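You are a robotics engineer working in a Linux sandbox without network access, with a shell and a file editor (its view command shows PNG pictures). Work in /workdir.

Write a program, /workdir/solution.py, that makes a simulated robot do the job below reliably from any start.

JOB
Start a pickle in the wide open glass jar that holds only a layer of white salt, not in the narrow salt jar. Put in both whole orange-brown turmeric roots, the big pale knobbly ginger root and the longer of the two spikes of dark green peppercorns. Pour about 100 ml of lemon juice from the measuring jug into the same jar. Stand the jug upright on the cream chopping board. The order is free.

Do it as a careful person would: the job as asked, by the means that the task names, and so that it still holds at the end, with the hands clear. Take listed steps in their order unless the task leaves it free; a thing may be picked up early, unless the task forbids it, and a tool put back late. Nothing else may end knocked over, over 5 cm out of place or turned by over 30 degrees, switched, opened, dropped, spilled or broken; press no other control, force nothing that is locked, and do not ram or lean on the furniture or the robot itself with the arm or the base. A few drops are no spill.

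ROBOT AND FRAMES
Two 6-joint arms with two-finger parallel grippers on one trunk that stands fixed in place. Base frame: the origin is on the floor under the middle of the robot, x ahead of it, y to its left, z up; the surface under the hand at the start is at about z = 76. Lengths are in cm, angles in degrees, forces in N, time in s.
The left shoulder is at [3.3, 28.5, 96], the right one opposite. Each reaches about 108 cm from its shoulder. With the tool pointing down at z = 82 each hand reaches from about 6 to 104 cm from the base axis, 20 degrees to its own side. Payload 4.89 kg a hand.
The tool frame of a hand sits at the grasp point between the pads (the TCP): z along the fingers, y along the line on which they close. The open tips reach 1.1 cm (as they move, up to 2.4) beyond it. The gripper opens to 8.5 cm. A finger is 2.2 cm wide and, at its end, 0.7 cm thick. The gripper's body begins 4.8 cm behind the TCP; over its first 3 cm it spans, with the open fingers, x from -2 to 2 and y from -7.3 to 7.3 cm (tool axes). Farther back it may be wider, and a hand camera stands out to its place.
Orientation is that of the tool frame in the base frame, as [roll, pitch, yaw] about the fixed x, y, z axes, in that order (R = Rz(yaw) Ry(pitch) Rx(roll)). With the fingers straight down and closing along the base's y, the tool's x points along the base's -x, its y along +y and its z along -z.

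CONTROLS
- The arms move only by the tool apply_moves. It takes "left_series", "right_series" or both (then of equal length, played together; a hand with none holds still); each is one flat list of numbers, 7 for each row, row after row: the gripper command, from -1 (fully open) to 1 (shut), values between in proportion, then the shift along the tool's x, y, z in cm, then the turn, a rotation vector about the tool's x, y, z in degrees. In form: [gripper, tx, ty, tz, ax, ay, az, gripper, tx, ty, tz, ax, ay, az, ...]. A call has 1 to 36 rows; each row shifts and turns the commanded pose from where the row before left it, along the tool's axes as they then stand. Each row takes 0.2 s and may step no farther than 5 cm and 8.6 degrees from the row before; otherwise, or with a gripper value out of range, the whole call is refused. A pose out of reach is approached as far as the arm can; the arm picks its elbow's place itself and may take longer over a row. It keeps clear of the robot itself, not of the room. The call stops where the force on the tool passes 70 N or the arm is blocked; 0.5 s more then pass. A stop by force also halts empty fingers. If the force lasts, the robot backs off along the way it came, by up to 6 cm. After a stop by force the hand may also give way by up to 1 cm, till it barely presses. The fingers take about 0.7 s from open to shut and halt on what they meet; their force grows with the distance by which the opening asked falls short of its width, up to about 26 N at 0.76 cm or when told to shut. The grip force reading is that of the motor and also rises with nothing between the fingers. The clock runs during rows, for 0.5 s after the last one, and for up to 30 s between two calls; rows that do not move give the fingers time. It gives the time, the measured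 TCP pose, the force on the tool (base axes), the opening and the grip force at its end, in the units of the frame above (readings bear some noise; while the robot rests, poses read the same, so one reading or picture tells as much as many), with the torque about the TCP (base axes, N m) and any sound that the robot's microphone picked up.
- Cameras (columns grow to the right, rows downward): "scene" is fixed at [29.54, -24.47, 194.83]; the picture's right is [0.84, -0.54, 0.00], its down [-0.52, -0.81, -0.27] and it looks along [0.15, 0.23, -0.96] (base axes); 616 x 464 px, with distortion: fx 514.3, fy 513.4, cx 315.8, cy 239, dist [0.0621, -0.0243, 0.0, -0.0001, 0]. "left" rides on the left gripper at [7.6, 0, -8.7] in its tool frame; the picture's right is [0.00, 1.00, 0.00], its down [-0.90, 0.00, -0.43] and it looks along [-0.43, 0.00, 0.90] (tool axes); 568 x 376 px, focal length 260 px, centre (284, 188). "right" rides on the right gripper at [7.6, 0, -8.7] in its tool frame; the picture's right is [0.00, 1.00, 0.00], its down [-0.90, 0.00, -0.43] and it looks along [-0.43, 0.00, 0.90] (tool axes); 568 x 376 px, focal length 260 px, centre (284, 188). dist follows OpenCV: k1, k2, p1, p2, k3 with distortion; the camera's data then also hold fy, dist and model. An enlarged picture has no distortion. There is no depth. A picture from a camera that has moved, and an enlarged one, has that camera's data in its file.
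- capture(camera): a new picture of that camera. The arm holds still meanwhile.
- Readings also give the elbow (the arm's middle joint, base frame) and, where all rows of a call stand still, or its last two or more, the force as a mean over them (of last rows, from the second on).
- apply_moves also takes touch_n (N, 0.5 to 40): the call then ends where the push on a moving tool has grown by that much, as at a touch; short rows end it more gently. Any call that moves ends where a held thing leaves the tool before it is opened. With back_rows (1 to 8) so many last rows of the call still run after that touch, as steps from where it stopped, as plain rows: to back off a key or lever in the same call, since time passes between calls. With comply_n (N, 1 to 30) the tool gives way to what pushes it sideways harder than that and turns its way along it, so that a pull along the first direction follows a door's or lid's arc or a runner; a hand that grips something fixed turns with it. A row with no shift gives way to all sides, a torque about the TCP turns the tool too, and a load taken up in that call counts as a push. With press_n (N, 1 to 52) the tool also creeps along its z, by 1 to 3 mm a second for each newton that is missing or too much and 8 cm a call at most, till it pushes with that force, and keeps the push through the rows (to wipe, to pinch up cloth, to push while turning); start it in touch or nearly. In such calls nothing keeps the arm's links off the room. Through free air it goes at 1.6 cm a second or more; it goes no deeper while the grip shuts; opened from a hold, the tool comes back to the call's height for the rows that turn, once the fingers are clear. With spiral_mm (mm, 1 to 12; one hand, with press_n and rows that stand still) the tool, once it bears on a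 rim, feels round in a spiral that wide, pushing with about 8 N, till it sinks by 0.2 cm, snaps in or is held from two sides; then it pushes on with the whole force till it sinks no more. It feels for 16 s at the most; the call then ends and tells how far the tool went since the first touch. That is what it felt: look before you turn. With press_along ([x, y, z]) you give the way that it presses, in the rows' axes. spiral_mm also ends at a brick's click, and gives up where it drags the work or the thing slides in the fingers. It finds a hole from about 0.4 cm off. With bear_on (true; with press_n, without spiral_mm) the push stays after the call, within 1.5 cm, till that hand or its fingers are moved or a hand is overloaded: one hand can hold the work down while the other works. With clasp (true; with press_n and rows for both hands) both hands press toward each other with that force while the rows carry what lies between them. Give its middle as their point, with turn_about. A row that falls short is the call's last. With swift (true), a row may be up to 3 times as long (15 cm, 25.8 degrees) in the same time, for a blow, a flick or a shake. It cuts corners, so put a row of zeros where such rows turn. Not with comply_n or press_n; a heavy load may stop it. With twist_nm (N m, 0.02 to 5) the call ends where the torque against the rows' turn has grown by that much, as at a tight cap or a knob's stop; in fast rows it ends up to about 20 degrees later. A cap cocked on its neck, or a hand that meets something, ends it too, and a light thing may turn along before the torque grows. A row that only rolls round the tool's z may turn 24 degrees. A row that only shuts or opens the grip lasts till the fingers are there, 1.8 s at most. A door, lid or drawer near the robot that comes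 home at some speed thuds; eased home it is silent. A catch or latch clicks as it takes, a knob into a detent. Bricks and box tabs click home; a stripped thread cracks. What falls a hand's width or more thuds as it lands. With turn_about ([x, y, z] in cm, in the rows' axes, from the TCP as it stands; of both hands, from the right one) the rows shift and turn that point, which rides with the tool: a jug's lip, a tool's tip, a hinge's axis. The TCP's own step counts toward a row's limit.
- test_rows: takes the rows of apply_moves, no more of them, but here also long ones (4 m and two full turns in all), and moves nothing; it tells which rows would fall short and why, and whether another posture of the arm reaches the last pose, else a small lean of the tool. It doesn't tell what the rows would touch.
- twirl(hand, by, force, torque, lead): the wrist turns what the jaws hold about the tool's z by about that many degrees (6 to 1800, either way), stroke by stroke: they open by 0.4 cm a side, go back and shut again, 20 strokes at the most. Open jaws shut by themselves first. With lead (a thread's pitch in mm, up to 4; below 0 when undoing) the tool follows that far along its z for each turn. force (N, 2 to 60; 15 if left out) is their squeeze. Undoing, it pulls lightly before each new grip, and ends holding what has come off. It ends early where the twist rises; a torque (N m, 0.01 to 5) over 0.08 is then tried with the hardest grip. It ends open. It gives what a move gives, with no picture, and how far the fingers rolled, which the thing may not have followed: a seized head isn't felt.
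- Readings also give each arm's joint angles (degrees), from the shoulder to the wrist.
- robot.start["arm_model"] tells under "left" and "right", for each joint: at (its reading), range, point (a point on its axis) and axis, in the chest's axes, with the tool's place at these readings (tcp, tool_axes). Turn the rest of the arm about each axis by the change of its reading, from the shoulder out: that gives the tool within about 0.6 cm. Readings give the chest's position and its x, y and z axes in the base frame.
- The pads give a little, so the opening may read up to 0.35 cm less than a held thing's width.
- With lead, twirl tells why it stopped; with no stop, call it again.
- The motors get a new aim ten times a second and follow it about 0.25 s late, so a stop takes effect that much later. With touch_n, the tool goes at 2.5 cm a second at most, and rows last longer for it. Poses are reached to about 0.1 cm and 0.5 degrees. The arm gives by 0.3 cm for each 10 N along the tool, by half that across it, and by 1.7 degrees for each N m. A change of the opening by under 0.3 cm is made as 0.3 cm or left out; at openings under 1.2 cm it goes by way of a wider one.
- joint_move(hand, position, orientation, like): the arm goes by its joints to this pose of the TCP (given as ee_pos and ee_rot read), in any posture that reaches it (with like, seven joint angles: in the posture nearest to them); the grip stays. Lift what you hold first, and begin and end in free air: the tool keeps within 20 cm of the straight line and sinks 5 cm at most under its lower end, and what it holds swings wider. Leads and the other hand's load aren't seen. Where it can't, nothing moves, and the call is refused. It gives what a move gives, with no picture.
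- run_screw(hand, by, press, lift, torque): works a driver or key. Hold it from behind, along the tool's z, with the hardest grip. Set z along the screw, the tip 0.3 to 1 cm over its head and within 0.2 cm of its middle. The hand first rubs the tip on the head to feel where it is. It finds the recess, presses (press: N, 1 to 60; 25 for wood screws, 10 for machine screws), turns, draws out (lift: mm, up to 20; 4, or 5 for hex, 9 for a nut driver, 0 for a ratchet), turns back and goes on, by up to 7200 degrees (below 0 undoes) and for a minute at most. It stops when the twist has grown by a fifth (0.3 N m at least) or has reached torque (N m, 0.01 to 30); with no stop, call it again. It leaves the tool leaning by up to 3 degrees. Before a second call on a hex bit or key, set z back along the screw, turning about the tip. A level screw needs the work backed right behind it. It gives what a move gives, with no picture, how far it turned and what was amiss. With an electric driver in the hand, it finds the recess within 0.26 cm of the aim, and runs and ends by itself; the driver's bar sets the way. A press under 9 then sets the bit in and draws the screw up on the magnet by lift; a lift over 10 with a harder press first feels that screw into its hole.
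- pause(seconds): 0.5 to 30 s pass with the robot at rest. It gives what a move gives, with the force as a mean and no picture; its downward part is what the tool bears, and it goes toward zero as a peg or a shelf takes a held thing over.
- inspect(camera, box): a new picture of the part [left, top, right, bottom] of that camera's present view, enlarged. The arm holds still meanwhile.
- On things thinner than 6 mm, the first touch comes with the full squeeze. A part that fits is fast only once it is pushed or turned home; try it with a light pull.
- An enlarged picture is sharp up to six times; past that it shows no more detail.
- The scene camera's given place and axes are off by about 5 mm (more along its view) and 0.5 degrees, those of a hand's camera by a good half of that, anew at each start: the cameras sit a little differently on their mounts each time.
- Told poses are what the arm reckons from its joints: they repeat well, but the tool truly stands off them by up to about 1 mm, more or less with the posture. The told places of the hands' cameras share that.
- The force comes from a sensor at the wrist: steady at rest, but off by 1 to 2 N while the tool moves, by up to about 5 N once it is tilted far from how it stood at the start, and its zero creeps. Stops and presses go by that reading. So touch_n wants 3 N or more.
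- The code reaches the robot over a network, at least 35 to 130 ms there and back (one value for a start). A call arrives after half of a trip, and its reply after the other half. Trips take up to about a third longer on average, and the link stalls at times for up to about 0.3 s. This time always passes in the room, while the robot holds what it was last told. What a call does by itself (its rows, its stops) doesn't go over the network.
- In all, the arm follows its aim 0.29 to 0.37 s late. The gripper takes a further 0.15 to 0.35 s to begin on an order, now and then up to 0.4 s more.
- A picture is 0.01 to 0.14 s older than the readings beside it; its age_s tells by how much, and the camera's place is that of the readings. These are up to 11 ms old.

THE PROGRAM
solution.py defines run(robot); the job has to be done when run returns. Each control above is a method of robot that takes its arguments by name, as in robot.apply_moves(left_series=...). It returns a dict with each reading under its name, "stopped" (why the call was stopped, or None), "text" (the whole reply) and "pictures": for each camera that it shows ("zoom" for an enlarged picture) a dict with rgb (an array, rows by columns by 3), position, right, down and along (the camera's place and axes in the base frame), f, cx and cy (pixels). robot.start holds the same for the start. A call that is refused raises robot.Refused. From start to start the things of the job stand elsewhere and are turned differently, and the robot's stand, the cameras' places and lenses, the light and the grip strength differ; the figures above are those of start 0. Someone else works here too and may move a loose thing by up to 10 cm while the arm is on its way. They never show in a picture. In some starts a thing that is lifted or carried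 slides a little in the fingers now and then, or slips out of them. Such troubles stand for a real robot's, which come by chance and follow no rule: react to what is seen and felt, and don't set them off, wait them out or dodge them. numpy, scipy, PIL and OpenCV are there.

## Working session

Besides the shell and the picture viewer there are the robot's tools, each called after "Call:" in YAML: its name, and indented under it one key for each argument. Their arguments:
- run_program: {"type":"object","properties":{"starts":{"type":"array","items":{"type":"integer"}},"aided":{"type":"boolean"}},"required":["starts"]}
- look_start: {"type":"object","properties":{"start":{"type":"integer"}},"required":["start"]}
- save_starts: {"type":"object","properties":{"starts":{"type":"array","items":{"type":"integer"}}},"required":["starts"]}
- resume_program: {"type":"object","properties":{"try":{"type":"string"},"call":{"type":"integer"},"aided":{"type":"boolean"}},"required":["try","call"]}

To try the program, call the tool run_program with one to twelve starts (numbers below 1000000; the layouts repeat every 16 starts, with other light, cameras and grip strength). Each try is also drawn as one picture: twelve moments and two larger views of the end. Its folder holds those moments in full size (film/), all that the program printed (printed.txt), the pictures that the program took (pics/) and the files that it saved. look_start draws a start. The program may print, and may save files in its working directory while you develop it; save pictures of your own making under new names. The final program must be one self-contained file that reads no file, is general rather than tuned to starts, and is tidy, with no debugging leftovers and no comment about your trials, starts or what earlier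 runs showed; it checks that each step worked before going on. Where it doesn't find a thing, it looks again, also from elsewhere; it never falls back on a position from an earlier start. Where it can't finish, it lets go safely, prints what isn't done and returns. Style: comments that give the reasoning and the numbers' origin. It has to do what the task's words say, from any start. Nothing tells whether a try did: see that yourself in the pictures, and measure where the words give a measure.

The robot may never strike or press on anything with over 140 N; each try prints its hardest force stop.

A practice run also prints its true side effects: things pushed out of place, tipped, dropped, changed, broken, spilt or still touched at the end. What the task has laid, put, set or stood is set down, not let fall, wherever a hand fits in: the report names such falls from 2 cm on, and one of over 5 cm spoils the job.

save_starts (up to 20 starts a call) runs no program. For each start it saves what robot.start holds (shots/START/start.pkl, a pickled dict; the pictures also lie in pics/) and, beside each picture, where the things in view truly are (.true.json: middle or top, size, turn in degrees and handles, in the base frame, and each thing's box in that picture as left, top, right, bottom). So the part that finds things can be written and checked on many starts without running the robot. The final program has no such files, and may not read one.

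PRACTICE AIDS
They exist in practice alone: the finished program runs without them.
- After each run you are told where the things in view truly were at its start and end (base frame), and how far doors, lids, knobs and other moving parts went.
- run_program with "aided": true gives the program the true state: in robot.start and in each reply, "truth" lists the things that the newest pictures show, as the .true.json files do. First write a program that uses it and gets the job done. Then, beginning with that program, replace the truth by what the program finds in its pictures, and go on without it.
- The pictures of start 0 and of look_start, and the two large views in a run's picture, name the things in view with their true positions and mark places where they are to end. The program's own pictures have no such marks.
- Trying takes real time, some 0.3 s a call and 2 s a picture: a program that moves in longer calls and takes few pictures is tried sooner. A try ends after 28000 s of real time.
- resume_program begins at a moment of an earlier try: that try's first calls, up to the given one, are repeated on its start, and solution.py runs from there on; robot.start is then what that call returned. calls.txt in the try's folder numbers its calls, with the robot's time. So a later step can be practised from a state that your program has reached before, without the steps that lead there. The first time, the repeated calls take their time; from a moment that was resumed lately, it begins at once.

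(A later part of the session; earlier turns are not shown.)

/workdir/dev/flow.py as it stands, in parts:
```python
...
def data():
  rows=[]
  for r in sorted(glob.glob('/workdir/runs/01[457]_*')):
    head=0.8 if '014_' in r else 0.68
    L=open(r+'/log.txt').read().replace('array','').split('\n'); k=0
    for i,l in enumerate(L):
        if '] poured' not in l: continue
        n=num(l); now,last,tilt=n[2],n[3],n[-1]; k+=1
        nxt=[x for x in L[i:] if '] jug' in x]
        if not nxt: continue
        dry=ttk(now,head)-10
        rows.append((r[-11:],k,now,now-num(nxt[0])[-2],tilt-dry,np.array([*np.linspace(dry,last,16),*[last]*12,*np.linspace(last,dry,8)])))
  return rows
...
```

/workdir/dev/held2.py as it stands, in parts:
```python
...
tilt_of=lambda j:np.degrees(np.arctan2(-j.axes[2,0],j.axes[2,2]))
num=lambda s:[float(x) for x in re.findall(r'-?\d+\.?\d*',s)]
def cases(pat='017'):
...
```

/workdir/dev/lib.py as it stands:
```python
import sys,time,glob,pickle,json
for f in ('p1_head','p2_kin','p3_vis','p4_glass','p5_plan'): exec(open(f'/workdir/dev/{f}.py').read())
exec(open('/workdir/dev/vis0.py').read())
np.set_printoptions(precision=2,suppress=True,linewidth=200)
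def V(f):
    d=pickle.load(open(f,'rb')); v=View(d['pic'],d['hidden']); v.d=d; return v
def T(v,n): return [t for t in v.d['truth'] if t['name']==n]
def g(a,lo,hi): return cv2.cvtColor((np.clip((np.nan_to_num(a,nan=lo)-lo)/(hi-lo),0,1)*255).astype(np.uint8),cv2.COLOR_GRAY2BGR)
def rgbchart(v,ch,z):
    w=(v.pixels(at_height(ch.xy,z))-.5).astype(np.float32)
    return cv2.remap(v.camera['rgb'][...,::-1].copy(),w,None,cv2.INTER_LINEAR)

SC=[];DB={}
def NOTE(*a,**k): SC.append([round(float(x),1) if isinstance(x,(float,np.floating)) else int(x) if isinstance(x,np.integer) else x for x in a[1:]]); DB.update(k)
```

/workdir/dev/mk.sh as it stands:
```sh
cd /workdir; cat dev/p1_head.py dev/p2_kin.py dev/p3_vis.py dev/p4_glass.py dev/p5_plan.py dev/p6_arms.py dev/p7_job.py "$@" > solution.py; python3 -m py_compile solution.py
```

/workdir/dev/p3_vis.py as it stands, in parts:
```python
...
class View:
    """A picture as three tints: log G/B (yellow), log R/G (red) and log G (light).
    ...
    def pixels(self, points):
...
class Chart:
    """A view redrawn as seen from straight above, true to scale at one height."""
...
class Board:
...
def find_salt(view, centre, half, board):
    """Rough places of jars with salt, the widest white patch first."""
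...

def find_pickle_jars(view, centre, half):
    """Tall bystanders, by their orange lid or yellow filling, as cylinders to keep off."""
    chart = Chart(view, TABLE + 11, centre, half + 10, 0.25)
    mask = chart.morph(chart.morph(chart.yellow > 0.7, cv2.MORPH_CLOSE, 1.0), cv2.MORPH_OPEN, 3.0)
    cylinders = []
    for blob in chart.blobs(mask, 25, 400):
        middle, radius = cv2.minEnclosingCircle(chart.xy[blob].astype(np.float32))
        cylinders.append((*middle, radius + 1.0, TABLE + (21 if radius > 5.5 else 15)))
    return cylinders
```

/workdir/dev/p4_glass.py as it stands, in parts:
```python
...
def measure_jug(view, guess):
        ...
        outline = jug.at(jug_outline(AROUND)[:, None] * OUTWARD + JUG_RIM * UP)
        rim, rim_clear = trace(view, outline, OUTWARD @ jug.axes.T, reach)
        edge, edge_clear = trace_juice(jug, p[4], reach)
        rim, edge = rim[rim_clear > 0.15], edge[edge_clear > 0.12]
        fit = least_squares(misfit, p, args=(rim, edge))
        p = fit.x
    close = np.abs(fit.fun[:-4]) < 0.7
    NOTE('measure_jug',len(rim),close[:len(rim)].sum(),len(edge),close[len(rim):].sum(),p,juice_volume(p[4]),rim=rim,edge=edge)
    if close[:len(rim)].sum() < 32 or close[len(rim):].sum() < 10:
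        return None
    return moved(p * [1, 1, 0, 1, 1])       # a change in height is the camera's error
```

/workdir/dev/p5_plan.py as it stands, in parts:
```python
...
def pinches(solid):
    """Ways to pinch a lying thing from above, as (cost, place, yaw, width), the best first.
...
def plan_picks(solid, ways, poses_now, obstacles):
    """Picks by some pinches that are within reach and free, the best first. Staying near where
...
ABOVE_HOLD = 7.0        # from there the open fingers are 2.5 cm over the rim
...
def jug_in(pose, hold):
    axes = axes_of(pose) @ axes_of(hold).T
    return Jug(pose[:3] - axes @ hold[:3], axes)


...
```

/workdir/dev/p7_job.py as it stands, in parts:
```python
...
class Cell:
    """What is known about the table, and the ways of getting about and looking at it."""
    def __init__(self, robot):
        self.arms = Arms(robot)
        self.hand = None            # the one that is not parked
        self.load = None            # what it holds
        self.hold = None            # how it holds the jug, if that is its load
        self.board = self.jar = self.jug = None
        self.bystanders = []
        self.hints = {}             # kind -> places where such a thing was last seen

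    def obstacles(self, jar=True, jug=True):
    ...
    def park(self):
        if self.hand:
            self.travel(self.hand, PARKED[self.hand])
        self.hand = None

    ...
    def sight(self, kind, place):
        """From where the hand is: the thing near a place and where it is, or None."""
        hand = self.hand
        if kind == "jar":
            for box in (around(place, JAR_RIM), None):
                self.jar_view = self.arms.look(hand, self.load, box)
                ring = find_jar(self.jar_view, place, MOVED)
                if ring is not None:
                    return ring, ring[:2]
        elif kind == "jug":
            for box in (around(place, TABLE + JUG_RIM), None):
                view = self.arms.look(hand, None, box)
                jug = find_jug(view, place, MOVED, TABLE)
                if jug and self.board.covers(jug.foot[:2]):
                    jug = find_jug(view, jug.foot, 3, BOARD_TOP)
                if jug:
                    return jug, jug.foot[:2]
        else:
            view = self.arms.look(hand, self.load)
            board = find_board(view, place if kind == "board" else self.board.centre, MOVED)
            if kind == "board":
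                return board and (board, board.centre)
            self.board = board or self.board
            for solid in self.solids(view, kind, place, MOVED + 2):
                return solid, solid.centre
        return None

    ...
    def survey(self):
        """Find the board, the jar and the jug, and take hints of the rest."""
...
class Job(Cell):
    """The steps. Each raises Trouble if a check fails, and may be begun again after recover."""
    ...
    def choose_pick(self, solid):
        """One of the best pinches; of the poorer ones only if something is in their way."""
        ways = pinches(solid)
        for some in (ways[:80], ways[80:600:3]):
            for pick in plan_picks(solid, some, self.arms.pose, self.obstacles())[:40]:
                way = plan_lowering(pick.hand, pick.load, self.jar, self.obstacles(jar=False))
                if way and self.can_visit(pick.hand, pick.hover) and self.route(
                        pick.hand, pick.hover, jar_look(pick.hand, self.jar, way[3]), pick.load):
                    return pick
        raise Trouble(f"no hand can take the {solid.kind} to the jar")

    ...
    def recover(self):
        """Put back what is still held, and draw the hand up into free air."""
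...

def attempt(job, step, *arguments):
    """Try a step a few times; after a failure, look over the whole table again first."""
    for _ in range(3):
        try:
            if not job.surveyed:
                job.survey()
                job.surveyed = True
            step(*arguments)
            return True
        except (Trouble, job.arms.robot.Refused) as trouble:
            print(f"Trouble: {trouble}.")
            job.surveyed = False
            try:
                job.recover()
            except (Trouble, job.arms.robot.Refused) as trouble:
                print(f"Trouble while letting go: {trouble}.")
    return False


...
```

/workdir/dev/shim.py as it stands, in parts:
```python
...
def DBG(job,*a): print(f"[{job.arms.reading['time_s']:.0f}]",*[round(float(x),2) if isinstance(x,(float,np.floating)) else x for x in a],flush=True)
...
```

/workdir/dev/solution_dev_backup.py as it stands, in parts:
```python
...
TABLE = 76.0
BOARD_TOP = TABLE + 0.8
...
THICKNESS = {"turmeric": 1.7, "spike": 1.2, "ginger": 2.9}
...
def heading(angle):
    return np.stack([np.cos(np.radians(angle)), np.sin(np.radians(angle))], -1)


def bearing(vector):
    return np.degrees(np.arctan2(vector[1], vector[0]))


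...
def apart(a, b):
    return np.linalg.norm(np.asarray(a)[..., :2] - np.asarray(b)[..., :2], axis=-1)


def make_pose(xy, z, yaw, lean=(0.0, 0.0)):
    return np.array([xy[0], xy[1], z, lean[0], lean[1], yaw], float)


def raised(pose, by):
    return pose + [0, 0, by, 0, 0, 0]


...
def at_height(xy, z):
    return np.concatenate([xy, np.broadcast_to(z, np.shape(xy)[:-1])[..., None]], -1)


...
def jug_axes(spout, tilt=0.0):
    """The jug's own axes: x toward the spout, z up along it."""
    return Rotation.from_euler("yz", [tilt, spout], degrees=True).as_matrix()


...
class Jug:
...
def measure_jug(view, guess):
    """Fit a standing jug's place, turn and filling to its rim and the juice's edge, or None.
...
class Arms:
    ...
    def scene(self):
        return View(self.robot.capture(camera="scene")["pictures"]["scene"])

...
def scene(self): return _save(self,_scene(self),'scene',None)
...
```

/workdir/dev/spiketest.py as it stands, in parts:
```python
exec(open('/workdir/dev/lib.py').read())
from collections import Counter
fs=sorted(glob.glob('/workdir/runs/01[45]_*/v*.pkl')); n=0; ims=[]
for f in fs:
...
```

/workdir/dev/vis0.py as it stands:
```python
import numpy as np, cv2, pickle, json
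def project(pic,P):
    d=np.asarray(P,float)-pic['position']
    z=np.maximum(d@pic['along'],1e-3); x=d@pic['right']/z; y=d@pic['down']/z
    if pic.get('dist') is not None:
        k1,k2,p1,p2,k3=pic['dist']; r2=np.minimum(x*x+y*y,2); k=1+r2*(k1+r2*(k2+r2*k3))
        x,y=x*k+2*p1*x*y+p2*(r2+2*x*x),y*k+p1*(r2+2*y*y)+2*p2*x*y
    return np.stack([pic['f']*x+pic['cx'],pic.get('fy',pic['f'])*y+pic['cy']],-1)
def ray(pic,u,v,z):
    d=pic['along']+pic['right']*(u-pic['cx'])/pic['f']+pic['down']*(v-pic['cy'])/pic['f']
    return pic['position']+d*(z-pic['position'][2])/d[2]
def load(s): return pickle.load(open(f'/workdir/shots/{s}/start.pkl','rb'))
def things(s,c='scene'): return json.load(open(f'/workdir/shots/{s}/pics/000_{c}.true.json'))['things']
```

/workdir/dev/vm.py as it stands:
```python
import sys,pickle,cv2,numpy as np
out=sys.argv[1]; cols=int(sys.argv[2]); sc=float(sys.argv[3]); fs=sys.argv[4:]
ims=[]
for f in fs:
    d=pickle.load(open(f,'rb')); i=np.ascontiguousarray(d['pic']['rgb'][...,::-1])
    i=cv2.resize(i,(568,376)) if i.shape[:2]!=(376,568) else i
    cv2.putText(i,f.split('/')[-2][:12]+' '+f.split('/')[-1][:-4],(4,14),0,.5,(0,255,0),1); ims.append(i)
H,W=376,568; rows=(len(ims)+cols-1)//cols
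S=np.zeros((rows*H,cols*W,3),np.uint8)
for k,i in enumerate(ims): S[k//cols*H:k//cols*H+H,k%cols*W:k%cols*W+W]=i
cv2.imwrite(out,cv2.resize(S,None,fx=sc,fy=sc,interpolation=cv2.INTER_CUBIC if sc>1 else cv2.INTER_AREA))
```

Call:
run_program:
  starts: [32,34,35,37,38,39,42,44]
  aided: true

```text
start 32: the program ran to its end; ended at 320 s after 137 calls; force stops 0; side effects: none; picture: runs/018_start32/film.png
truly, at the start (base frame, cm): turmeric root middle [25.2, -8.9, 76.8], turned 32.0 degrees; wide jar middle [61.4, 14.3, 83.6], turned 82.0 degrees; turmeric root middle [59.3, -24.4, 76.8], turned -99.0 degrees; ginger root middle [50.5, -33.6, 77.4], turned 96.0 degrees; green pepper spike middle [76.7, -8.7, 77.4], turned -60.0 degrees; measuring jug middle [39.8, -5.8, 81.8], turned -101.0 degrees; chopping board top [79.8, -12.8, 76.8], turned 88.0 degrees; orange lid middle [68.0, -44.0, 88.9], turned 90.0 degrees
truly, at the end (base frame, cm): turmeric root middle [25.2, -8.9, 76.8], turned 32.0 degrees; wide jar middle [61.4, 14.3, 83.6], turned 83.0 degrees; turmeric root middle [59.3, -24.4, 76.8], turned -99.0 degrees; ginger root middle [50.5, -33.6, 77.4], turned 96.0 degrees; green pepper spike middle [76.7, -8.7, 77.4], turned -60.0 degrees; measuring jug middle [40.0, -6.8, 81.8], turned -102.0 degrees; chopping board top [79.8, -12.8, 76.8], turned 88.0 degrees; green pepper spike middle [64.5, -7.2, 76.5], turned 90.0 degrees
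truly, parts that move: lighter button slides from 0 (shut) to 4 (open) mm: -0 at the start, -0 to -0 on the way, -0 at the end
Done 147.7831455392468 538 s real 17 s cpu

start 34: the program ran to its end; ended at 206 s after 92 calls; force stops 0; side effects: none; picture: runs/018_start34/film.png
truly, at the start (base frame, cm): turmeric root middle [32.9, -14.4, 76.8], turned -26.0 degrees; wide jar middle [51.4, 7.7, 83.6], turned -140.0 degrees; turmeric root middle [52.9, -22.8, 76.8], turned 74.0 degrees; ginger root middle [53.6, -33.8, 77.4], turned 111.0 degrees; green pepper spike middle [85.3, -17.1, 77.4], turned -29.0 degrees; measuring jug middle [32.8, 0.2, 81.8], turned 0.0 degrees; chopping board top [79.8, -12.8, 76.8], turned 88.0 degrees; orange lid middle [68.0, -44.0, 88.9], turned 90.0 degrees; small pickle jar middle [68.0, -44.0, 82.9], turned 90.0 degrees; big pickle jar middle [75.0, -58.0, 86.2], turned 90.0 degrees; salt jar middle [84.4, -40.1, 82.1], turned 90.0 degrees
truly, at the end (base frame, cm): turmeric root middle [32.9, -14.4, 76.8], turned -26.0 degrees; wide jar middle [51.4, 7.7, 83.6], turned -140.0 degrees; turmeric root middle [52.9, -22.8, 76.8], turned 74.0 degrees; ginger root middle [53.6, -33.8, 77.4], turned 111.0 degrees; green pepper spike middle [85.3, -17.1, 77.4], turned -29.0 degrees; measuring jug middle [32.9, 0.2, 81.8], turned 0.0 degrees; chopping board top [79.8, -12.8, 76.8], turned 88.0 degrees; green pepper spike middle [64.5, -7.2, 76.5], turned 90.0 degrees
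<run_path>.Trouble: the jug is not where it was 337 s real 13 s cpu

start 35: the program ran to its end; ended at 341 s after 144 calls; force stops 0; side effects: none; picture: runs/018_start35/film.png
truly, at the start (base frame, cm): turmeric root middle [77.9, -6.7, 76.8], turned 139.0 degrees; wide jar middle [56.7, 16.3, 83.6], turned -74.0 degrees; turmeric root middle [48.9, -12.7, 76.8], turned 3.0 degrees; ginger root middle [83.9, -21.2, 77.4], turned -133.0 degrees; green pepper spike middle [91.1, 14.8, 77.4], turned 95.0 degrees; measuring jug middle [66.6, -0.8, 81.8], turned -166.0 degrees; chopping board top [93.8, 12.1, 76.8], turned 133.0 degrees
truly, at the end (base frame, cm): turmeric root middle [77.9, -6.7, 76.8], turned 139.0 degrees; wide jar middle [56.7, 16.3, 83.6], turned -74.0 degrees; turmeric root middle [48.9, -12.7, 76.8], turned 3.0 degrees; ginger root middle [83.9, -21.2, 77.4], turned -133.0 degrees; green pepper spike middle [91.1, 14.8, 77.4], turned 95.0 degrees; measuring jug middle [66.5, -1.4, 81.8], turned -154.0 degrees; chopping board top [93.8, 12.1, 76.8], turned 133.0 degrees; green pepper spike middle [79.0, 5.2, 76.5], turned 135.0 degrees; peppercorn middle [81.0, 4.9, 76.3], turned 135.0 degrees; peppercorn middle [70.9, 15.7, 76.3], turned 135.0 degrees; chopping board middle [94.8, 13.1, 76.4], turned 133.0 degrees; gold lid middle [83.5, 26.6, 76.5], turned 155.0 degrees; turmeric end middle [100.3, 1.9, 76.5], turned 135.0 degrees; lighter middle [74.6, 32.4, 76.6], turned 113.0 degrees; lighter button middle [72.9, 34.9, 76.6], slid to -0.0 (shut 0.0, open 0.4); orange lid middle [107.5, -18.4, 88.9], turned 135.0 degrees
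truly, parts that move: lighter button slides from 0 (shut) to 4 (open) mm: -0 at the start, -0 to -0 on the way, -0 at the end
Done 140.565858951783 539 s real 14 s cpu

start 37: the program ran to its end; ended at 305 s after 137 calls; force stops 0; side effects: none; picture: runs/018_start37/film.png
truly, at the start (base frame, cm): turmeric root middle [45.2, -0.3, 76.8], turned -64.0 degrees; wide jar middle [67.2, 20.9, 83.6], turned -88.0 degrees; turmeric root middle [59.2, -19.8, 76.8], turned -47.0 degrees; ginger root middle [56.5, -2.6, 77.4], turned 44.0 degrees; green pepper spike middle [89.7, -10.4, 77.4], turned 122.0 degrees; measuring jug middle [42.7, 12.9, 81.8], turned -110.0 degrees; chopping board top [84.8, -7.8, 76.8], turned 88.0 degrees; orange lid middle [73.0, -39.0, 88.9], turned 90.0 degrees
truly, at the end (base frame, cm): turmeric root middle [45.2, -0.3, 76.8], turned -64.0 degrees; wide jar middle [67.2, 20.9, 83.6], turned -88.0 degrees; turmeric root middle [59.2, -19.8, 76.8], turned -47.0 degrees; ginger root middle [56.5, -2.6, 77.4], turned 44.0 degrees; green pepper spike middle [89.7, -10.4, 77.4], turned 122.0 degrees; measuring jug middle [42.2, 11.9, 81.8], turned -107.0 degrees; chopping board top [84.8, -7.8, 76.8], turned 88.0 degrees; green pepper spike middle [69.5, -2.2, 76.5], turned 90.0 degrees
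truly, parts that move: lighter button slides from 0 (shut) to 4 (open) mm: -0 at the start, -0 to -0 on the way, -0 at the end
Done 139.08822193666754 518 s real 13 s cpu

start 38: the program ran to its end; ended at 316 s after 140 calls; force stops 0; side effects: none; picture: runs/018_start38/film.png
truly, at the start (base frame, cm): turmeric root middle [35.8, -26.3, 76.8], turned -168.0 degrees; wide jar middle [65.2, 22.4, 83.6], turned -35.0 degrees; turmeric root middle [32.2, -12.4, 76.8], turned 9.0 degrees; ginger root middle [58.5, -23.2, 77.4], turned 16.0 degrees; green pepper spike middle [76.5, -10.8, 77.4], turned -104.0 degrees; measuring jug middle [33.8, 5.5, 81.8], turned 107.0 degrees; chopping board top [79.8, -12.8, 76.8], turned 88.0 degrees; orange lid middle [68.0, -44.0, 88.9], turned 90.0 degrees; green pepper spike middle [64.5, -7.2, 76.5], turned 90.0 degrees; small pickle jar middle [68.0, -44.0, 82.9], turned 90.0 degrees
truly, at the end (base frame, cm): turmeric root middle [35.8, -26.3, 76.8], turned -168.0 degrees; wide jar middle [65.2, 22.4, 83.6], turned -35.0 degrees; turmeric root middle [32.2, -12.4, 76.8], turned 9.0 degrees; ginger root middle [58.5, -23.2, 77.4], turned 16.0 degrees; green pepper spike middle [76.5, -10.8, 77.4], turned -104.0 degrees; measuring jug middle [33.3, 6.0, 81.8], turned 104.0 degrees; chopping board top [79.8, -12.8, 76.8], turned 88.0 degrees; green pepper spike middle [64.5, -7.2, 76.5], turned 90.0 degrees
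truly, parts that move: lighter button slides from 0 (shut) to 4 (open) mm: -0 at the start, -0 to -0 on the way, -0 at the end
Done 126.11371755001167 516 s real 13 s cpu

start 39: the program ran to its end; ended at 305 s after 135 calls; force stops 0; side effects: none; picture: runs/018_start39/film.png
truly, at the start (base frame, cm): turmeric root middle [38.4, 8.2, 76.8], turned 31.0 degrees; wide jar middle [60.1, 22.0, 83.6], turned 90.0 degrees; turmeric root middle [28.5, 2.0, 76.8], turned -134.0 degrees; ginger root middle [52.5, -25.2, 77.4], turned 63.0 degrees; green pepper spike middle [71.6, -8.4, 77.4], turned 165.0 degrees; measuring jug middle [50.0, 2.2, 81.8], turned -95.0 degrees; chopping board top [79.8, -12.8, 76.8], turned 88.0 degrees
truly, at the end (base frame, cm): turmeric root middle [38.4, 8.2, 76.8], turned 31.0 degrees; wide jar middle [60.1, 22.0, 83.6], turned 90.0 degrees; turmeric root middle [28.5, 2.0, 76.8], turned -134.0 degrees; ginger root middle [52.5, -25.2, 77.4], turned 63.0 degrees; green pepper spike middle [71.6, -8.4, 77.4], turned 165.0 degrees; measuring jug middle [50.4, 1.5, 81.8], turned -87.0 degrees; chopping board top [79.8, -12.8, 76.8], turned 88.0 degrees; green pepper spike middle [64.5, -7.2, 76.5], turned 90.0 degrees; lighter middle [80.6, 15.1, 76.6], turned 68.0 degrees; gold lid middle [82.9, 4.8, 76.5], turned 110.0 degrees; chopping board middle [81.3, -12.8, 76.4], turned 88.0 degrees
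truly, parts that move: lighter button slides from 0 (shut) to 4 (open) mm: -0 at the start, -0 to -0 on the way, -0 at the end
Done 147.65585444856944 545 s real 13 s cpu

start 42: the program ran to its end; ended at 293 s after 134 calls; force stops 0; side effects: none; picture: runs/018_start42/film.png
truly, at the start (base frame, cm): turmeric root middle [39.5, -6.8, 76.8], turned 9.0 degrees; wide jar middle [55.9, 9.6, 83.6], turned -82.0 degrees; turmeric root middle [29.4, -29.6, 76.8], turned -170.0 degrees; ginger root middle [56.4, -32.7, 77.4], turned -91.0 degrees; green pepper spike middle [86.4, -22.0, 77.4], turned -20.0 degrees; measuring jug middle [61.2, -6.4, 81.8], turned 164.0 degrees; chopping board top [84.9, -22.7, 76.8], turned 88.0 degrees; orange lid middle [73.0, -54.0, 88.9], turned 90.0 degrees
truly, at the end (base frame, cm): turmeric root middle [39.5, -6.8, 76.8], turned 9.0 degrees; wide jar middle [55.9, 9.6, 83.6], turned -82.0 degrees; turmeric root middle [29.4, -29.6, 76.8], turned -170.0 degrees; ginger root middle [56.4, -32.7, 77.4], turned -91.0 degrees; green pepper spike middle [86.4, -22.0, 77.4], turned -20.0 degrees; measuring jug middle [60.9, -6.5, 81.8], turned 163.0 degrees; chopping board top [84.9, -22.7, 76.8], turned 88.0 degrees; peppercorn middle [71.2, -4.1, 76.3], turned 90.0 degrees; green pepper spike middle [69.5, -17.1, 76.5], turned 90.0 degrees; peppercorn middle [78.5, -5.6, 76.3], turned 90.0 degrees; peppercorn middle [77.1, 1.4, 76.3], turned 90.0 degrees; peppercorn middle [79.4, -5.2, 76.3], turned 90.0 degrees; gold lid middle [87.9, -5.2, 76.5], turned 110.0 degrees; lighter middle [85.6, 5.2, 76.6], turned 68.0 degrees; chopping board middle [86.4, -22.7, 76.4], turned 88.0 degrees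; red lid middle [96.3, -1.2, 78.4], turned 98.0 degrees
Done 137.5118826573721 500 s real 19 s cpu

start 44: the program ran to its end; ended at 305 s after 134 calls; force stops 0; side effects: none; picture: runs/018_start44/film.png
truly, at the start (base frame, cm): turmeric root middle [27.4, 0.7, 76.8], turned -54.0 degrees; wide jar middle [60.1, 21.7, 83.6], turned 166.0 degrees; turmeric root middle [26.4, -9.9, 76.8], turned -150.0 degrees; ginger root middle [52.1, 2.2, 77.4], turned -164.0 degrees; green pepper spike middle [81.8, -4.7, 77.4], turned -2.0 degrees; measuring jug middle [45.0, 17.3, 81.8], turned -96.0 degrees; chopping board top [79.8, -7.8, 76.8], turned 88.0 degrees; lemon middle [85.5, 45.5, 78.3], turned 95.0 degrees; lighter middle [80.6, 20.1, 76.6], turned 68.0 degrees
truly, at the end (base frame, cm): turmeric root middle [27.4, 0.7, 76.8], turned -54.0 degrees; wide jar middle [60.1, 21.7, 83.6], turned 166.0 degrees; turmeric root middle [26.4, -9.9, 76.8], turned -150.0 degrees; ginger root middle [52.1, 2.2, 77.4], turned -164.0 degrees; green pepper spike middle [81.8, -4.7, 77.4], turned -2.0 degrees; measuring jug middle [45.4, 16.8, 81.8], turned -89.0 degrees; chopping board top [79.8, -7.8, 76.8], turned 88.0 degrees; green pepper spike middle [64.5, -2.2, 76.5], turned 90.0 degrees; lighter middle [80.6, 20.1, 76.6], turned 68.0 degrees
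truly, parts that move: lighter button slides from 0 (shut) to 4 (open) mm: -0 at the start, -0 to -0 on the way, -0 at the end
Done 153.17992193570004 549 s real 13 s cpu
```

```bash
cd /workdir; cat > dev/dips.py <<'E'
exec(open('/workdir/dev/lib.py').read())
import re
num=lambda s:[float(x) for x in re.findall(r'-?\d+\.?\d*',s)]
rows=[]
for r in sorted(sum([glob.glob('/workdir/runs/'+p+'_*') for p in sys.argv[1:]],[])):
    L=open(r+'/log.txt').read().replace('array','').split('\n')
    for i,l in enumerate(L):
        if '] poured' not in l: continue
        n=num(l); now,amount,dry,tilt=n[2],n[3],n[4],n[-1]
        nxt=[x for x in L[i:] if '] jug' in x]
        if not nxt: continue
        rows.append((amount,now-num(nxt[0])[-2],tilt-dry if len(n)>5 else 0,now))
R=np.array(sorted(rows))
for a in np.unique(R[:,0].round()):
    r=R[R[:,0].round()==a]; print(a,r[:,1].mean().round(1),r[:,1].std().round(1),r[:,1].round(0),r[:,2].round(1),r[:,3].round(0))
E
python3 dev/dips.py 018; tail -22 runs/018_start34/log.txt | cut -c1-200; ls runs/018_start34 | tail -4; python3 dev/vm.py /tmp/a.png 2 1.5 $(ls runs/018_start34/v*.pkl | tail -2)
```

```text
12.0 9.6 4.0 [ 3.  7.  8.  8.  9. 12. 14. 17.] [-1.5 -0.9 -1.3 -0.9 -1.  -0.3  1.2  1.2] [172. 156. 185. 227. 214. 258. 168. 240.]
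18.0 14.8 4.6 [ 9.  9. 13. 14. 16. 19. 22.] [-1.5 -1.  -1.  -0.8 -0.3  0.3  1. ] [183. 133. 155. 125. 198. 136. 189.]
28.0 25.3 6.4 [16. 21. 22. 24. 26. 32. 36.] [-1.7 -1.1 -1.  -0.5 -1.1  0.3  1.5] [205. 154. 177. 149. 223. 169. 219.]
92.0 91.5 6.3 [ 83.  86.  86.  89.  92.  95. 100. 101.] [-0.4 -0.3 -0.8  0.6 -0.1  1.2  1.4  1.1] [268. 258. 344. 329. 248. 263. 327. 314.]
[132]   jug [31.69  0.11 76.  ] -179.63 257.46
[132] jug 257.8 86.05
[136] approach left 90.0 (array([-0.03,  0.04,  0.  ]), 5.776096624437599, 260.70132259380165)
[144] clamp 3.96 (array([-0.05, -4.72,  3.55]), array([-0.08,  1.44,  2.68]), 1)
[146] clamp 3.96 (array([-0.06, -4.73,  3.53]), array([-0.09,  1.53,  2.68]), 0)
[168] poured -60 257.8 12.0 43.26 (array([-0.02, -4.74,  3.59]), array([-0.03,  1.47,  2.65]), 43)
  !! play 188.7 set_jug_down stopped in row 23 (left hand): the force on the tool changed by as much as was asked; the commanded pose now l [ 0.    0.08  0.99 -0.    0.29  0.24] [-0.2, -0.1, -3.1] []
[189] set True -0.01 [-0.2, -0.1, -3.1] (array([-0.04, -4.7 ,  3.58]), array([-0.1 ,  1.55,  2.6 ]), 1)
[198]   jug [31.76  0.2  76.  ] 179.6 245.75
[200]   jug [31.75  0.2  76.  ] 179.54 246.67
[200] jug 246.21 97.64
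[206] approach left 90.0 None
Traceback (most recent call last):
  File "solution.py", line 1617, in run
    try: _run(Spy(robot))
         ~~~~^^^^^^^^^^^^
  File "solution.py", line 1628, in _run
    WANTED_ML=100.; job.take_jug(job.choose_pour); spout=job.bring_over_jar()
                    ~~~~~~~~~~~~^^^^^^^^^^^^^^^^^
  File "solution.py", line 1393, in take_jug
    raise Trouble("the jug is not where it was")
<run_path>.Trouble: the jug is not where it was
v017_sight-sight.pkl
v018_sight-sight.pkl
v019_sight-sight.pkl
v020_take_jug-_run.pkl
```

View /tmp/a.png

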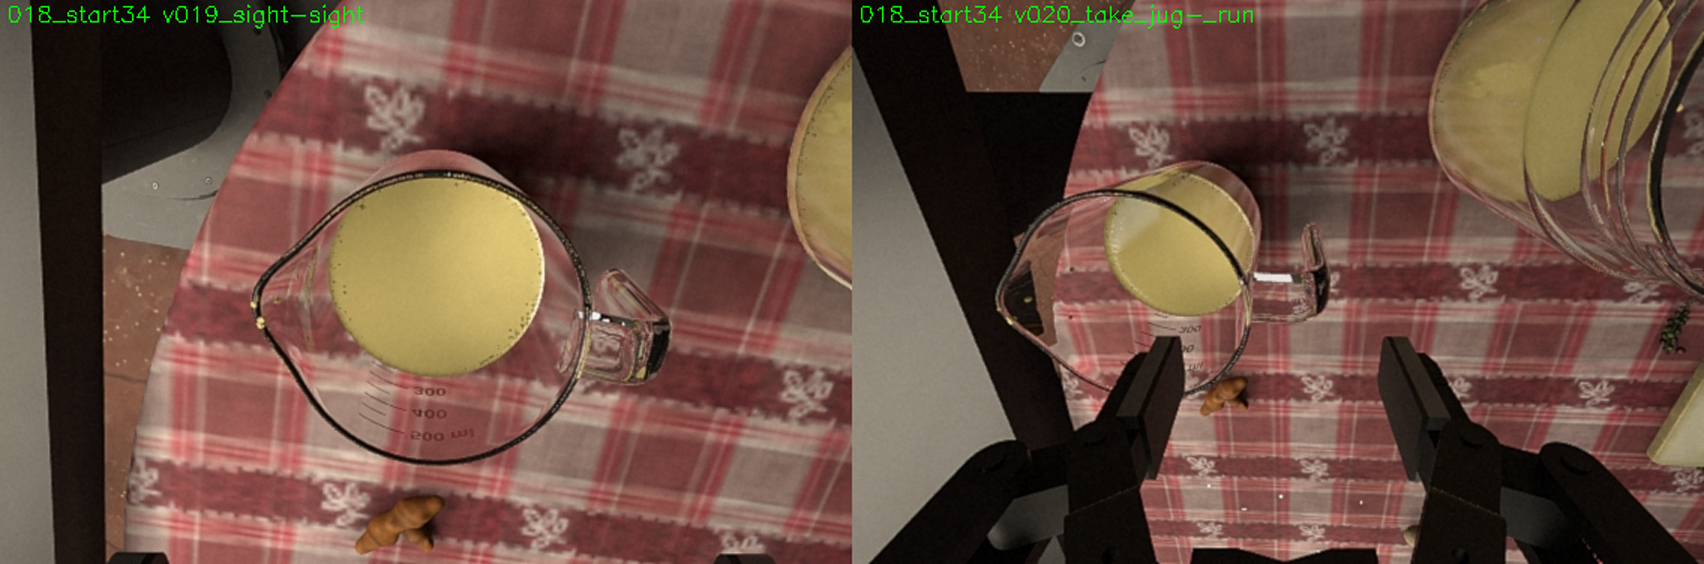

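```bash
cd /workdir; cat > dev/apptest.py <<'E'
exec(open('/workdir/dev/lib.py').read())
out=[]
for f in sorted(glob.glob('/workdir/runs/01[4578]_*/v*take_jug*.pkl')):
    v=V(f); t=T(v,'measuring jug')[0]; p=v.d['pose']
    c=np.array(t['centre']); floor=BOARD_TOP if c[2]>82.3 else TABLE
    # the guess: where the hand was sent
    cands=[jug_in(raised(p,-ABOVE_HOLD),make_pose((-6.25,0),9.1,y,(3.5,0))) for y in (90,-90)]
    j=max(cands,key=lambda j:j.axes[2,2]); j=Jug(at_height(j.foot[:2],floor),jug_axes(bearing(j.axes[:,0])))
    true=c[:2]-1.36*heading(t['yaw'])
    row=[]
    for sh in ((0,0),(1.5,0),(0,2),(-3,1)):
        SC.clear(); r=measure_jug(v,Jug(j.foot+[*sh,0],j.axes)); s=SC[-1]; row+=[s[1],s[3]]
        if sh==(0,0): e=(j.foot[:2]+s[4][:2]-true)@j.axes[:2,:2]; e0=(j.foot[:2]-true)@j.axes[:2,:2]; rot=s[4][3]
    out.append(row+[*e,*e0,rot]); 
    if row[0]<40: print(f[-40:],row,e,rot)
out=np.array(out); print(len(out)); print(np.percentile(out,[0,5,50,95,100],axis=0)); print(out.std(0))
E
python3 dev/apptest.py
```

```text
/runs/015_start18/v035_take_jug-pour.pkl [35, 30, 7, 23, 8, 2, 2, 2] [-0.15 -0.05] -8.020668909608373
/runs/017_start18/v012_take_jug-_run.pkl [37, 20, 7, 6, 33, 24, 2, 14] [-0.2   0.06] -8.431349845897689
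/runs/017_start18/v020_take_jug-_run.pkl [33, 42, 13, 11, 4, 1, 2, 4] [-0.21 -0.02] -4.1160840741489695
/runs/018_start34/v012_take_jug-_run.pkl [36, 25, 3, 6, 7, 3, 4, 9] [-0.04  0.  ] -8.607998604405285
/runs/018_start34/v016_take_jug-_run.pkl [36, 27, 35, 27, 7, 3, 3, 8] [-0.12 -0.05] 5.780539153360093
/runs/018_start34/v020_take_jug-_run.pkl [35, 31, 7, 1, 6, 13, 1, 8] [-0.13 -0.05] 19.86526968086762
86
[[33.   20.    3.    1.    3.    1.    1.    1.   -0.37 -0.22 -0.5  -0.29 -8.61]
 [36.25 20.25  5.    3.    4.25  1.    2.    1.   -0.31 -0.18 -0.38 -0.24 -2.82]
 [51.   29.   48.5  27.   41.   24.    5.    3.   -0.22 -0.04 -0.22 -0.03  0.84]
 [60.   38.75 60.   38.   59.   36.   53.5  23.75 -0.11  0.09 -0.06  0.12  7.09]
 [62.   42.   62.   40.   60.   40.   59.   33.   -0.04  0.14  0.47  0.3  19.87]]
[ 6.62  5.42 19.56 10.87 21.3  11.87 14.88  7.74  0.07  0.08  0.12  0.11  3.66]
```

```bash
cd /workdir; sed -i 's/close\[:len(rim)\].sum() < 32/close[:len(rim)].sum() < 25/' dev/p4_glass.py; cat dev/vis0.py | head -20; python3 - <<'E'
exec(open('/workdir/dev/lib.py').read())
ims=[]
for n in range(16):
    s=pickle.load(open(f'/workdir/shots/{n}/start.pkl','rb')); t=json.load(open(glob.glob(f'/workdir/shots/{n}/pics/*scene.true.json')[0])); t=t if isinstance(t,list) else t.get('things',t)
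    B=[x for x in t if x['name']=='chopping board'][0]; c=np.array(B['top'][:2]); a=B['yaw']-88
    R=np.array([heading(a),heading(a+90)]); salt=c+np.array([4.6,-27.3])@R
    print(n,salt,[(x['name'][:6],apart(x['centre'],salt).round(0)) for x in t if x['name'] in('turmeric root','ginger root','measuring jug','wide jar') and apart(x['centre'],salt)<30],[x for x in t if x['name']=='salt jar'])
    v=View(s['pictures']['scene']); q=v.pixels(at_height(salt,82.)).astype(int)
    im=np.pad(s['pictures']['scene']['rgb'][...,::-1],((70,70),(70,70),(0,0)))[q[1]:q[1]+140,q[0]:q[0]+140]; ims.append(cv2.resize(im,(350,350),interpolation=cv2.INTER_CUBIC))
cv2.imwrite('/tmp/a.png',np.vstack([np.hstack(ims[i:i+4]) for i in range(0,16,4)]))
E
```

```text
import numpy as np, cv2, pickle, json
def project(pic,P):
    d=np.asarray(P,float)-pic['position']
    z=np.maximum(d@pic['along'],1e-3); x=d@pic['right']/z; y=d@pic['down']/z
    if pic.get('dist') is not None:
        k1,k2,p1,p2,k3=pic['dist']; r2=np.minimum(x*x+y*y,2); k=1+r2*(k1+r2*(k2+r2*k3))
        x,y=x*k+2*p1*x*y+p2*(r2+2*x*x),y*k+p1*(r2+2*y*y)+2*p2*x*y
    return np.stack([pic['f']*x+pic['cx'],pic.get('fy',pic['f'])*y+pic['cy']],-1)
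def ray(pic,u,v,z):
    d=pic['along']+pic['right']*(u-pic['cx'])/pic['f']+pic['down']*(v-pic['cy'])/pic['f']
    return pic['position']+d*(z-pic['position'][2])/d[2]
def load(s): return pickle.load(open(f'/workdir/shots/{s}/start.pkl','rb'))
def things(s,c='scene'): return json.load(open(f'/workdir/shots/{s}/pics/000_{c}.true.json'))['things']
0 [ 84.4 -40.1] [('turmer', np.float64(30.0))] []
1 [ 94.5 -50. ] [('turmer', np.float64(27.0))] []
2 [ 84.4 -40. ] [] []
3 [116.36  -3.95] [] []
4 [ 94.4 -45.1] [] []
5 [ 89.4 -35.1] [] []
6 [ 84.4 -40.1] [] []
7 [ 84.4 -40.1] [] []
8 [116.36  -3.95] [] []
9 [ 89.4 -35.1] [] []
10 [ 89.5 -50. ] [] []
11 [ 84.4 -35.1] [] []
12 [ 84.4 -35.1] [] []
13 [ 84.4 -45. ] [('ginger', np.float64(27.0))] []Traceback (most recent call last):
  File "<stdin>", line 9, in <module>
cv2.error: OpenCV(4.12.0) /io/opencv/modules/imgproc/src/resize.cpp:4208: error: (-215:Assertion failed) !ssize.empty() in function 'resize'
```

View /tmp/a.png

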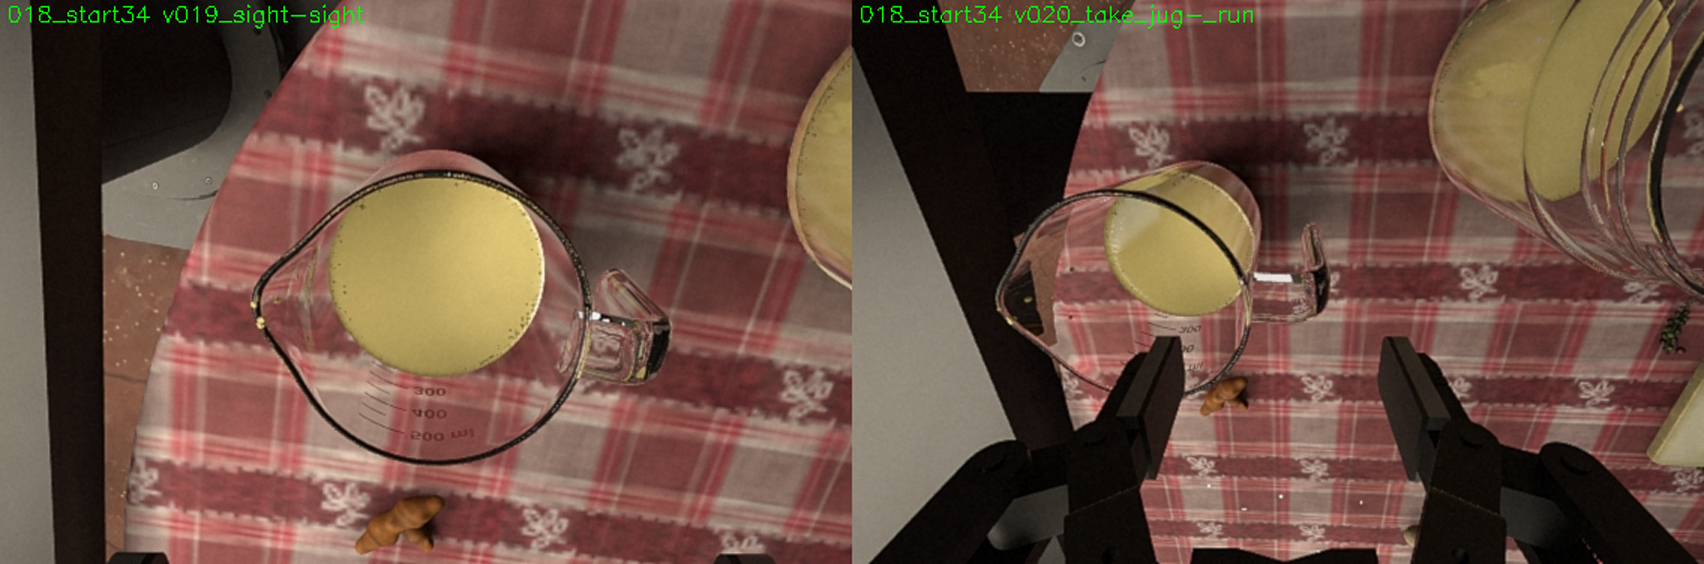

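```bash
cd /workdir; grep -h "pick ginger" runs/*_start31/log.txt runs/*_start15/log.txt runs/*_start14/log.txt; python3 - <<'E'
exec(open('/workdir/dev/lib.py').read())
fs=[]
for f in sorted(glob.glob('/workdir/runs/015_start31/v*.pkl')):
    d=pickle.load(open(f,'rb'))
    if d['pose'] is not None and apart(d['pose'],(76.8,-36.6))<12:
        print(f,d['pose'],[t for t in d['truth'] if t['name']=='salt jar']); fs.append(f)
import os; os.system('python3 /workdir/dev/vm.py /tmp/a.png 3 1 '+' '.join(fs))
E
```

```text
[184] pick ginger right [  81.02  -35.42   78.43   -0.     -0.   -170.  ] 2.98
[188] pick ginger left [ 65.14   1.19  78.43  -0.     0.   130.  ] 3.0
[230] pick ginger left [64.52  0.88 78.43  0.    0.   90.  ] 3.04
/workdir/runs/015_start31/v021_sight-sight.pkl [ 78.13 -35.92  96.06  -0.16   0.23 -99.9 ] [{'name': 'salt jar', 'centre': [89.4, -45.1, 82.1], 'size': [7.6, 7.6, 12.3], 'yaw': 90.0, 'tilt': 0, 'foot_top_z': [76.0, 88.3]}]
/workdir/runs/015_start31/v022_sight-sight.pkl [  80.98  -35.28   87.54    0.06    0.21 -170.2 ] [{'name': 'salt jar', 'centre': [89.4, -45.1, 82.1], 'size': [7.6, 7.6, 12.3], 'yaw': 90.0, 'tilt': 0, 'foot_top_z': [76.0, 88.3]}]grep: runs/*_start15/log.txt: No such file or directory
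```

View /tmp/a.png

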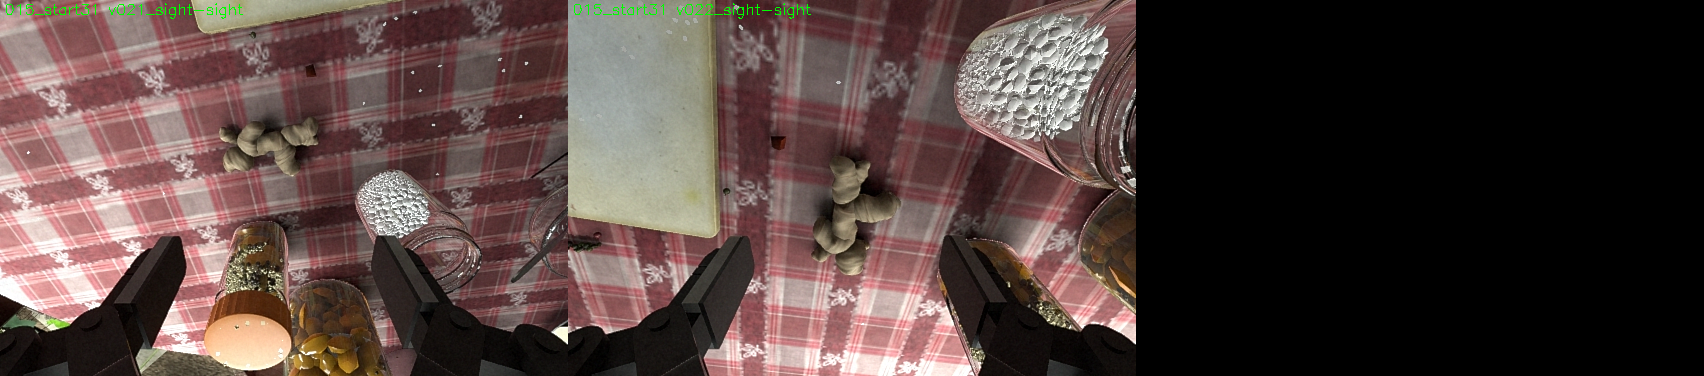

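```bash
cd /workdir; cat > dev/salttest.py <<'E'
exec(open('/workdir/dev/lib.py').read())
from collections import defaultdict
C=defaultdict(list)
for r in sorted(glob.glob('/workdir/runs/01[45]_*')):
    n=int(r.split('start')[1])%16; B=[x for x in things(n) if x['name']=='chopping board']
    if not B: continue
    B=B[0]; a=B['yaw']-88; R=np.array([heading(a),heading(a+90)]); c=np.array(B['top'][:2]); b=Board(c+np.array([1.3,0])@R,B['yaw']+90)
    for f in sorted(glob.glob(r+'/v*sight-sight.pkl')):
        d=pickle.load(open(f,'rb'))
        if d['pic']['f']>300 or d['loaded'] or d['pose'][2]>99: continue
        v=View(d['pic'],d['hidden'])
        for xy in find_salt(v,d['pose'],12,b):
            t=min(d['truth'],key=lambda t:apart(t.get('centre',t.get('top')),xy)); ch=Chart(v,TABLE+1,xy,1.5,0.08)
            C[t['name']].append((apart(t.get('centre',t.get('top')),xy),np.nanstd(ch.light),apart(xy,d['pose'])))
for k,v in C.items(): print(k,len(v)); print(np.percentile(v,[0,50,100],axis=0))
E
python3 dev/salttest.py
```

```text
gold lid 17
[[ 0.05  0.04 11.71]
 [ 0.19  0.05 15.58]
 [ 0.71  0.09 19.67]]
turmeric root 5
[[14.66  0.01 15.28]
 [16.98  0.01 17.17]
 [18.04  0.04 18.02]]
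wide jar 4
[[ 2.01  0.11 13.53]
 [ 2.56  0.16 14.74]
 [ 3.33  0.29 15.97]]
salt jar 2
[[ 0.72  0.16 14.22]
 [ 1.09  0.21 14.28]
 [ 1.46  0.25 14.34]]
```

```bash
cd /workdir/dev; python3 - <<'E'
p=open('p3_vis.py').read()
p=p.replace('''def find_pickle_jars(''','''def find_salt_jars(view, centre, board):
    """Those close to a place, as cylinders to keep off. Salt is grainy, a white lid is not."""
    return [(*place, 5.0, TABLE + 12.5) for place in find_salt(view, centre, 12, board)
            if np.nanstd(Chart(view, TABLE + 1, place, 1.5, 0.08).light) > 0.1]


def find_pickle_jars(''')
open('p3_vis.py','w').write(p)
p=open('p7_job.py').read()
p=p.replace('''        self.bystanders = []
''','''        self.bystanders = []
        self.salt_jars = []         # beside the root or spike that was seen last
''')
p=p.replace('''                return solid, solid.centre
''','''                self.salt_jars = find_salt_jars(view, solid.centre, self.board)
                return solid, solid.centre
''')
p=p.replace('''        ways = pinches(solid)
''','''        ways, obstacles = pinches(solid), self.obstacles() + self.salt_jars
''').replace("plan_picks(solid, some, self.arms.pose, self.obstacles())[:40]","plan_picks(solid, some, self.arms.pose, obstacles)[:40]")
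a=p.index('def attempt(')
p=p[:a].rstrip('\n')+'''

    def attempt(self, step, *arguments):
        """Try a step a few times; after a failure, let go and look over the table again."""
        for _ in range(3):
            try:
                if not self.surveyed:
                    self.recover()
                    self.survey()
                    self.surveyed = True
                step(*arguments)
                return True
            except (Trouble, self.arms.robot.Refused) as trouble:
                print(f"Trouble: {trouble}.")
                self.surveyed = False
        return False

    def withdraw(self):
        """Let go of whatever is held and park; False if that did not work."""
        try:
            self.recover()
            self.park()
        except (Trouble, self.arms.robot.Refused) as trouble:
            print(f"Trouble: {trouble}.")
            return False
        return True


def run(robot):
    job = Job(robot)
    # The solids go in first, so that they splash nothing; the big ginger last, so that each
    # of the others can be seen to have arrived.
    steps = [("the first turmeric root into the jar", job.put_in, "turmeric"),
             ("the second turmeric root into the jar", job.put_in, "turmeric"),
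             ("the long pepper spike into the jar", job.put_in, "spike"),
             ("the ginger root into the jar", job.put_in, "ginger"),
             ("100 ml of juice into the jar", job.pour),
             ("the jug onto the board", job.stand_jug)]
    for _ in range(2):      # what failed may work later: the jug may have been in its way
        steps = [step for step in steps if not job.attempt(*step[1:])]
    undone = [step[0] for step in steps] + ([] if job.withdraw() else ["the hands clear"])
    print("Not done: " + "; ".join(undone) + "." if undone else
          f"Done; {job.poured:.0f} ml of juice were poured.")
'''
open('p7_job.py','w').write(p)
E
cat > exp4.py <<'E'

# belief corruption: as if things had been moved after they were seen
RNG=np.random.default_rng(int(time.time()*1000)%100000+os.getpid()); ONCE=set()
def jolt(job,tag):
    if tag in ONCE: return np.zeros(2)
    ONCE.add(tag); d=RNG.uniform(5,10)*heading(RNG.uniform(0,360)); DBG(job,'JOLT',tag,d); return d
_search=Cell.search
def search(self,kind):
    r=_search(self,kind)
    if kind in THICKNESS: r.points=r.points+jolt(self,kind)
    return r
Cell.search=search
_lower=Job.lower_into_jar
def lower(self,kind):
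    if kind!='turmeric': self.jar=self.jar+jolt(self,'jar '+kind)
    return _lower(self,kind)
Job.lower_into_jar=lower
_tj=Job.take_jug
def tj(self,purpose):
    self.jug.foot[:2]+=jolt(self,'jug'); return _tj(self,purpose)
Job.take_jug=tj
_boj=Job.bring_over_jar
def boj(self):
    self.jar=self.jar+jolt(self,'jar pour'); return _boj(self)
Job.bring_over_jar=boj
_bob=Job.bring_over_board
def bob(self):
    self.board=Board(self.board.centre+jolt(self,'board'),self.board.yaw); return _bob(self)
Job.bring_over_board=bob
E
cd ..; sh dev/mk.sh dev/shim.py dev/exp4.py
```

```text
(no output)
```

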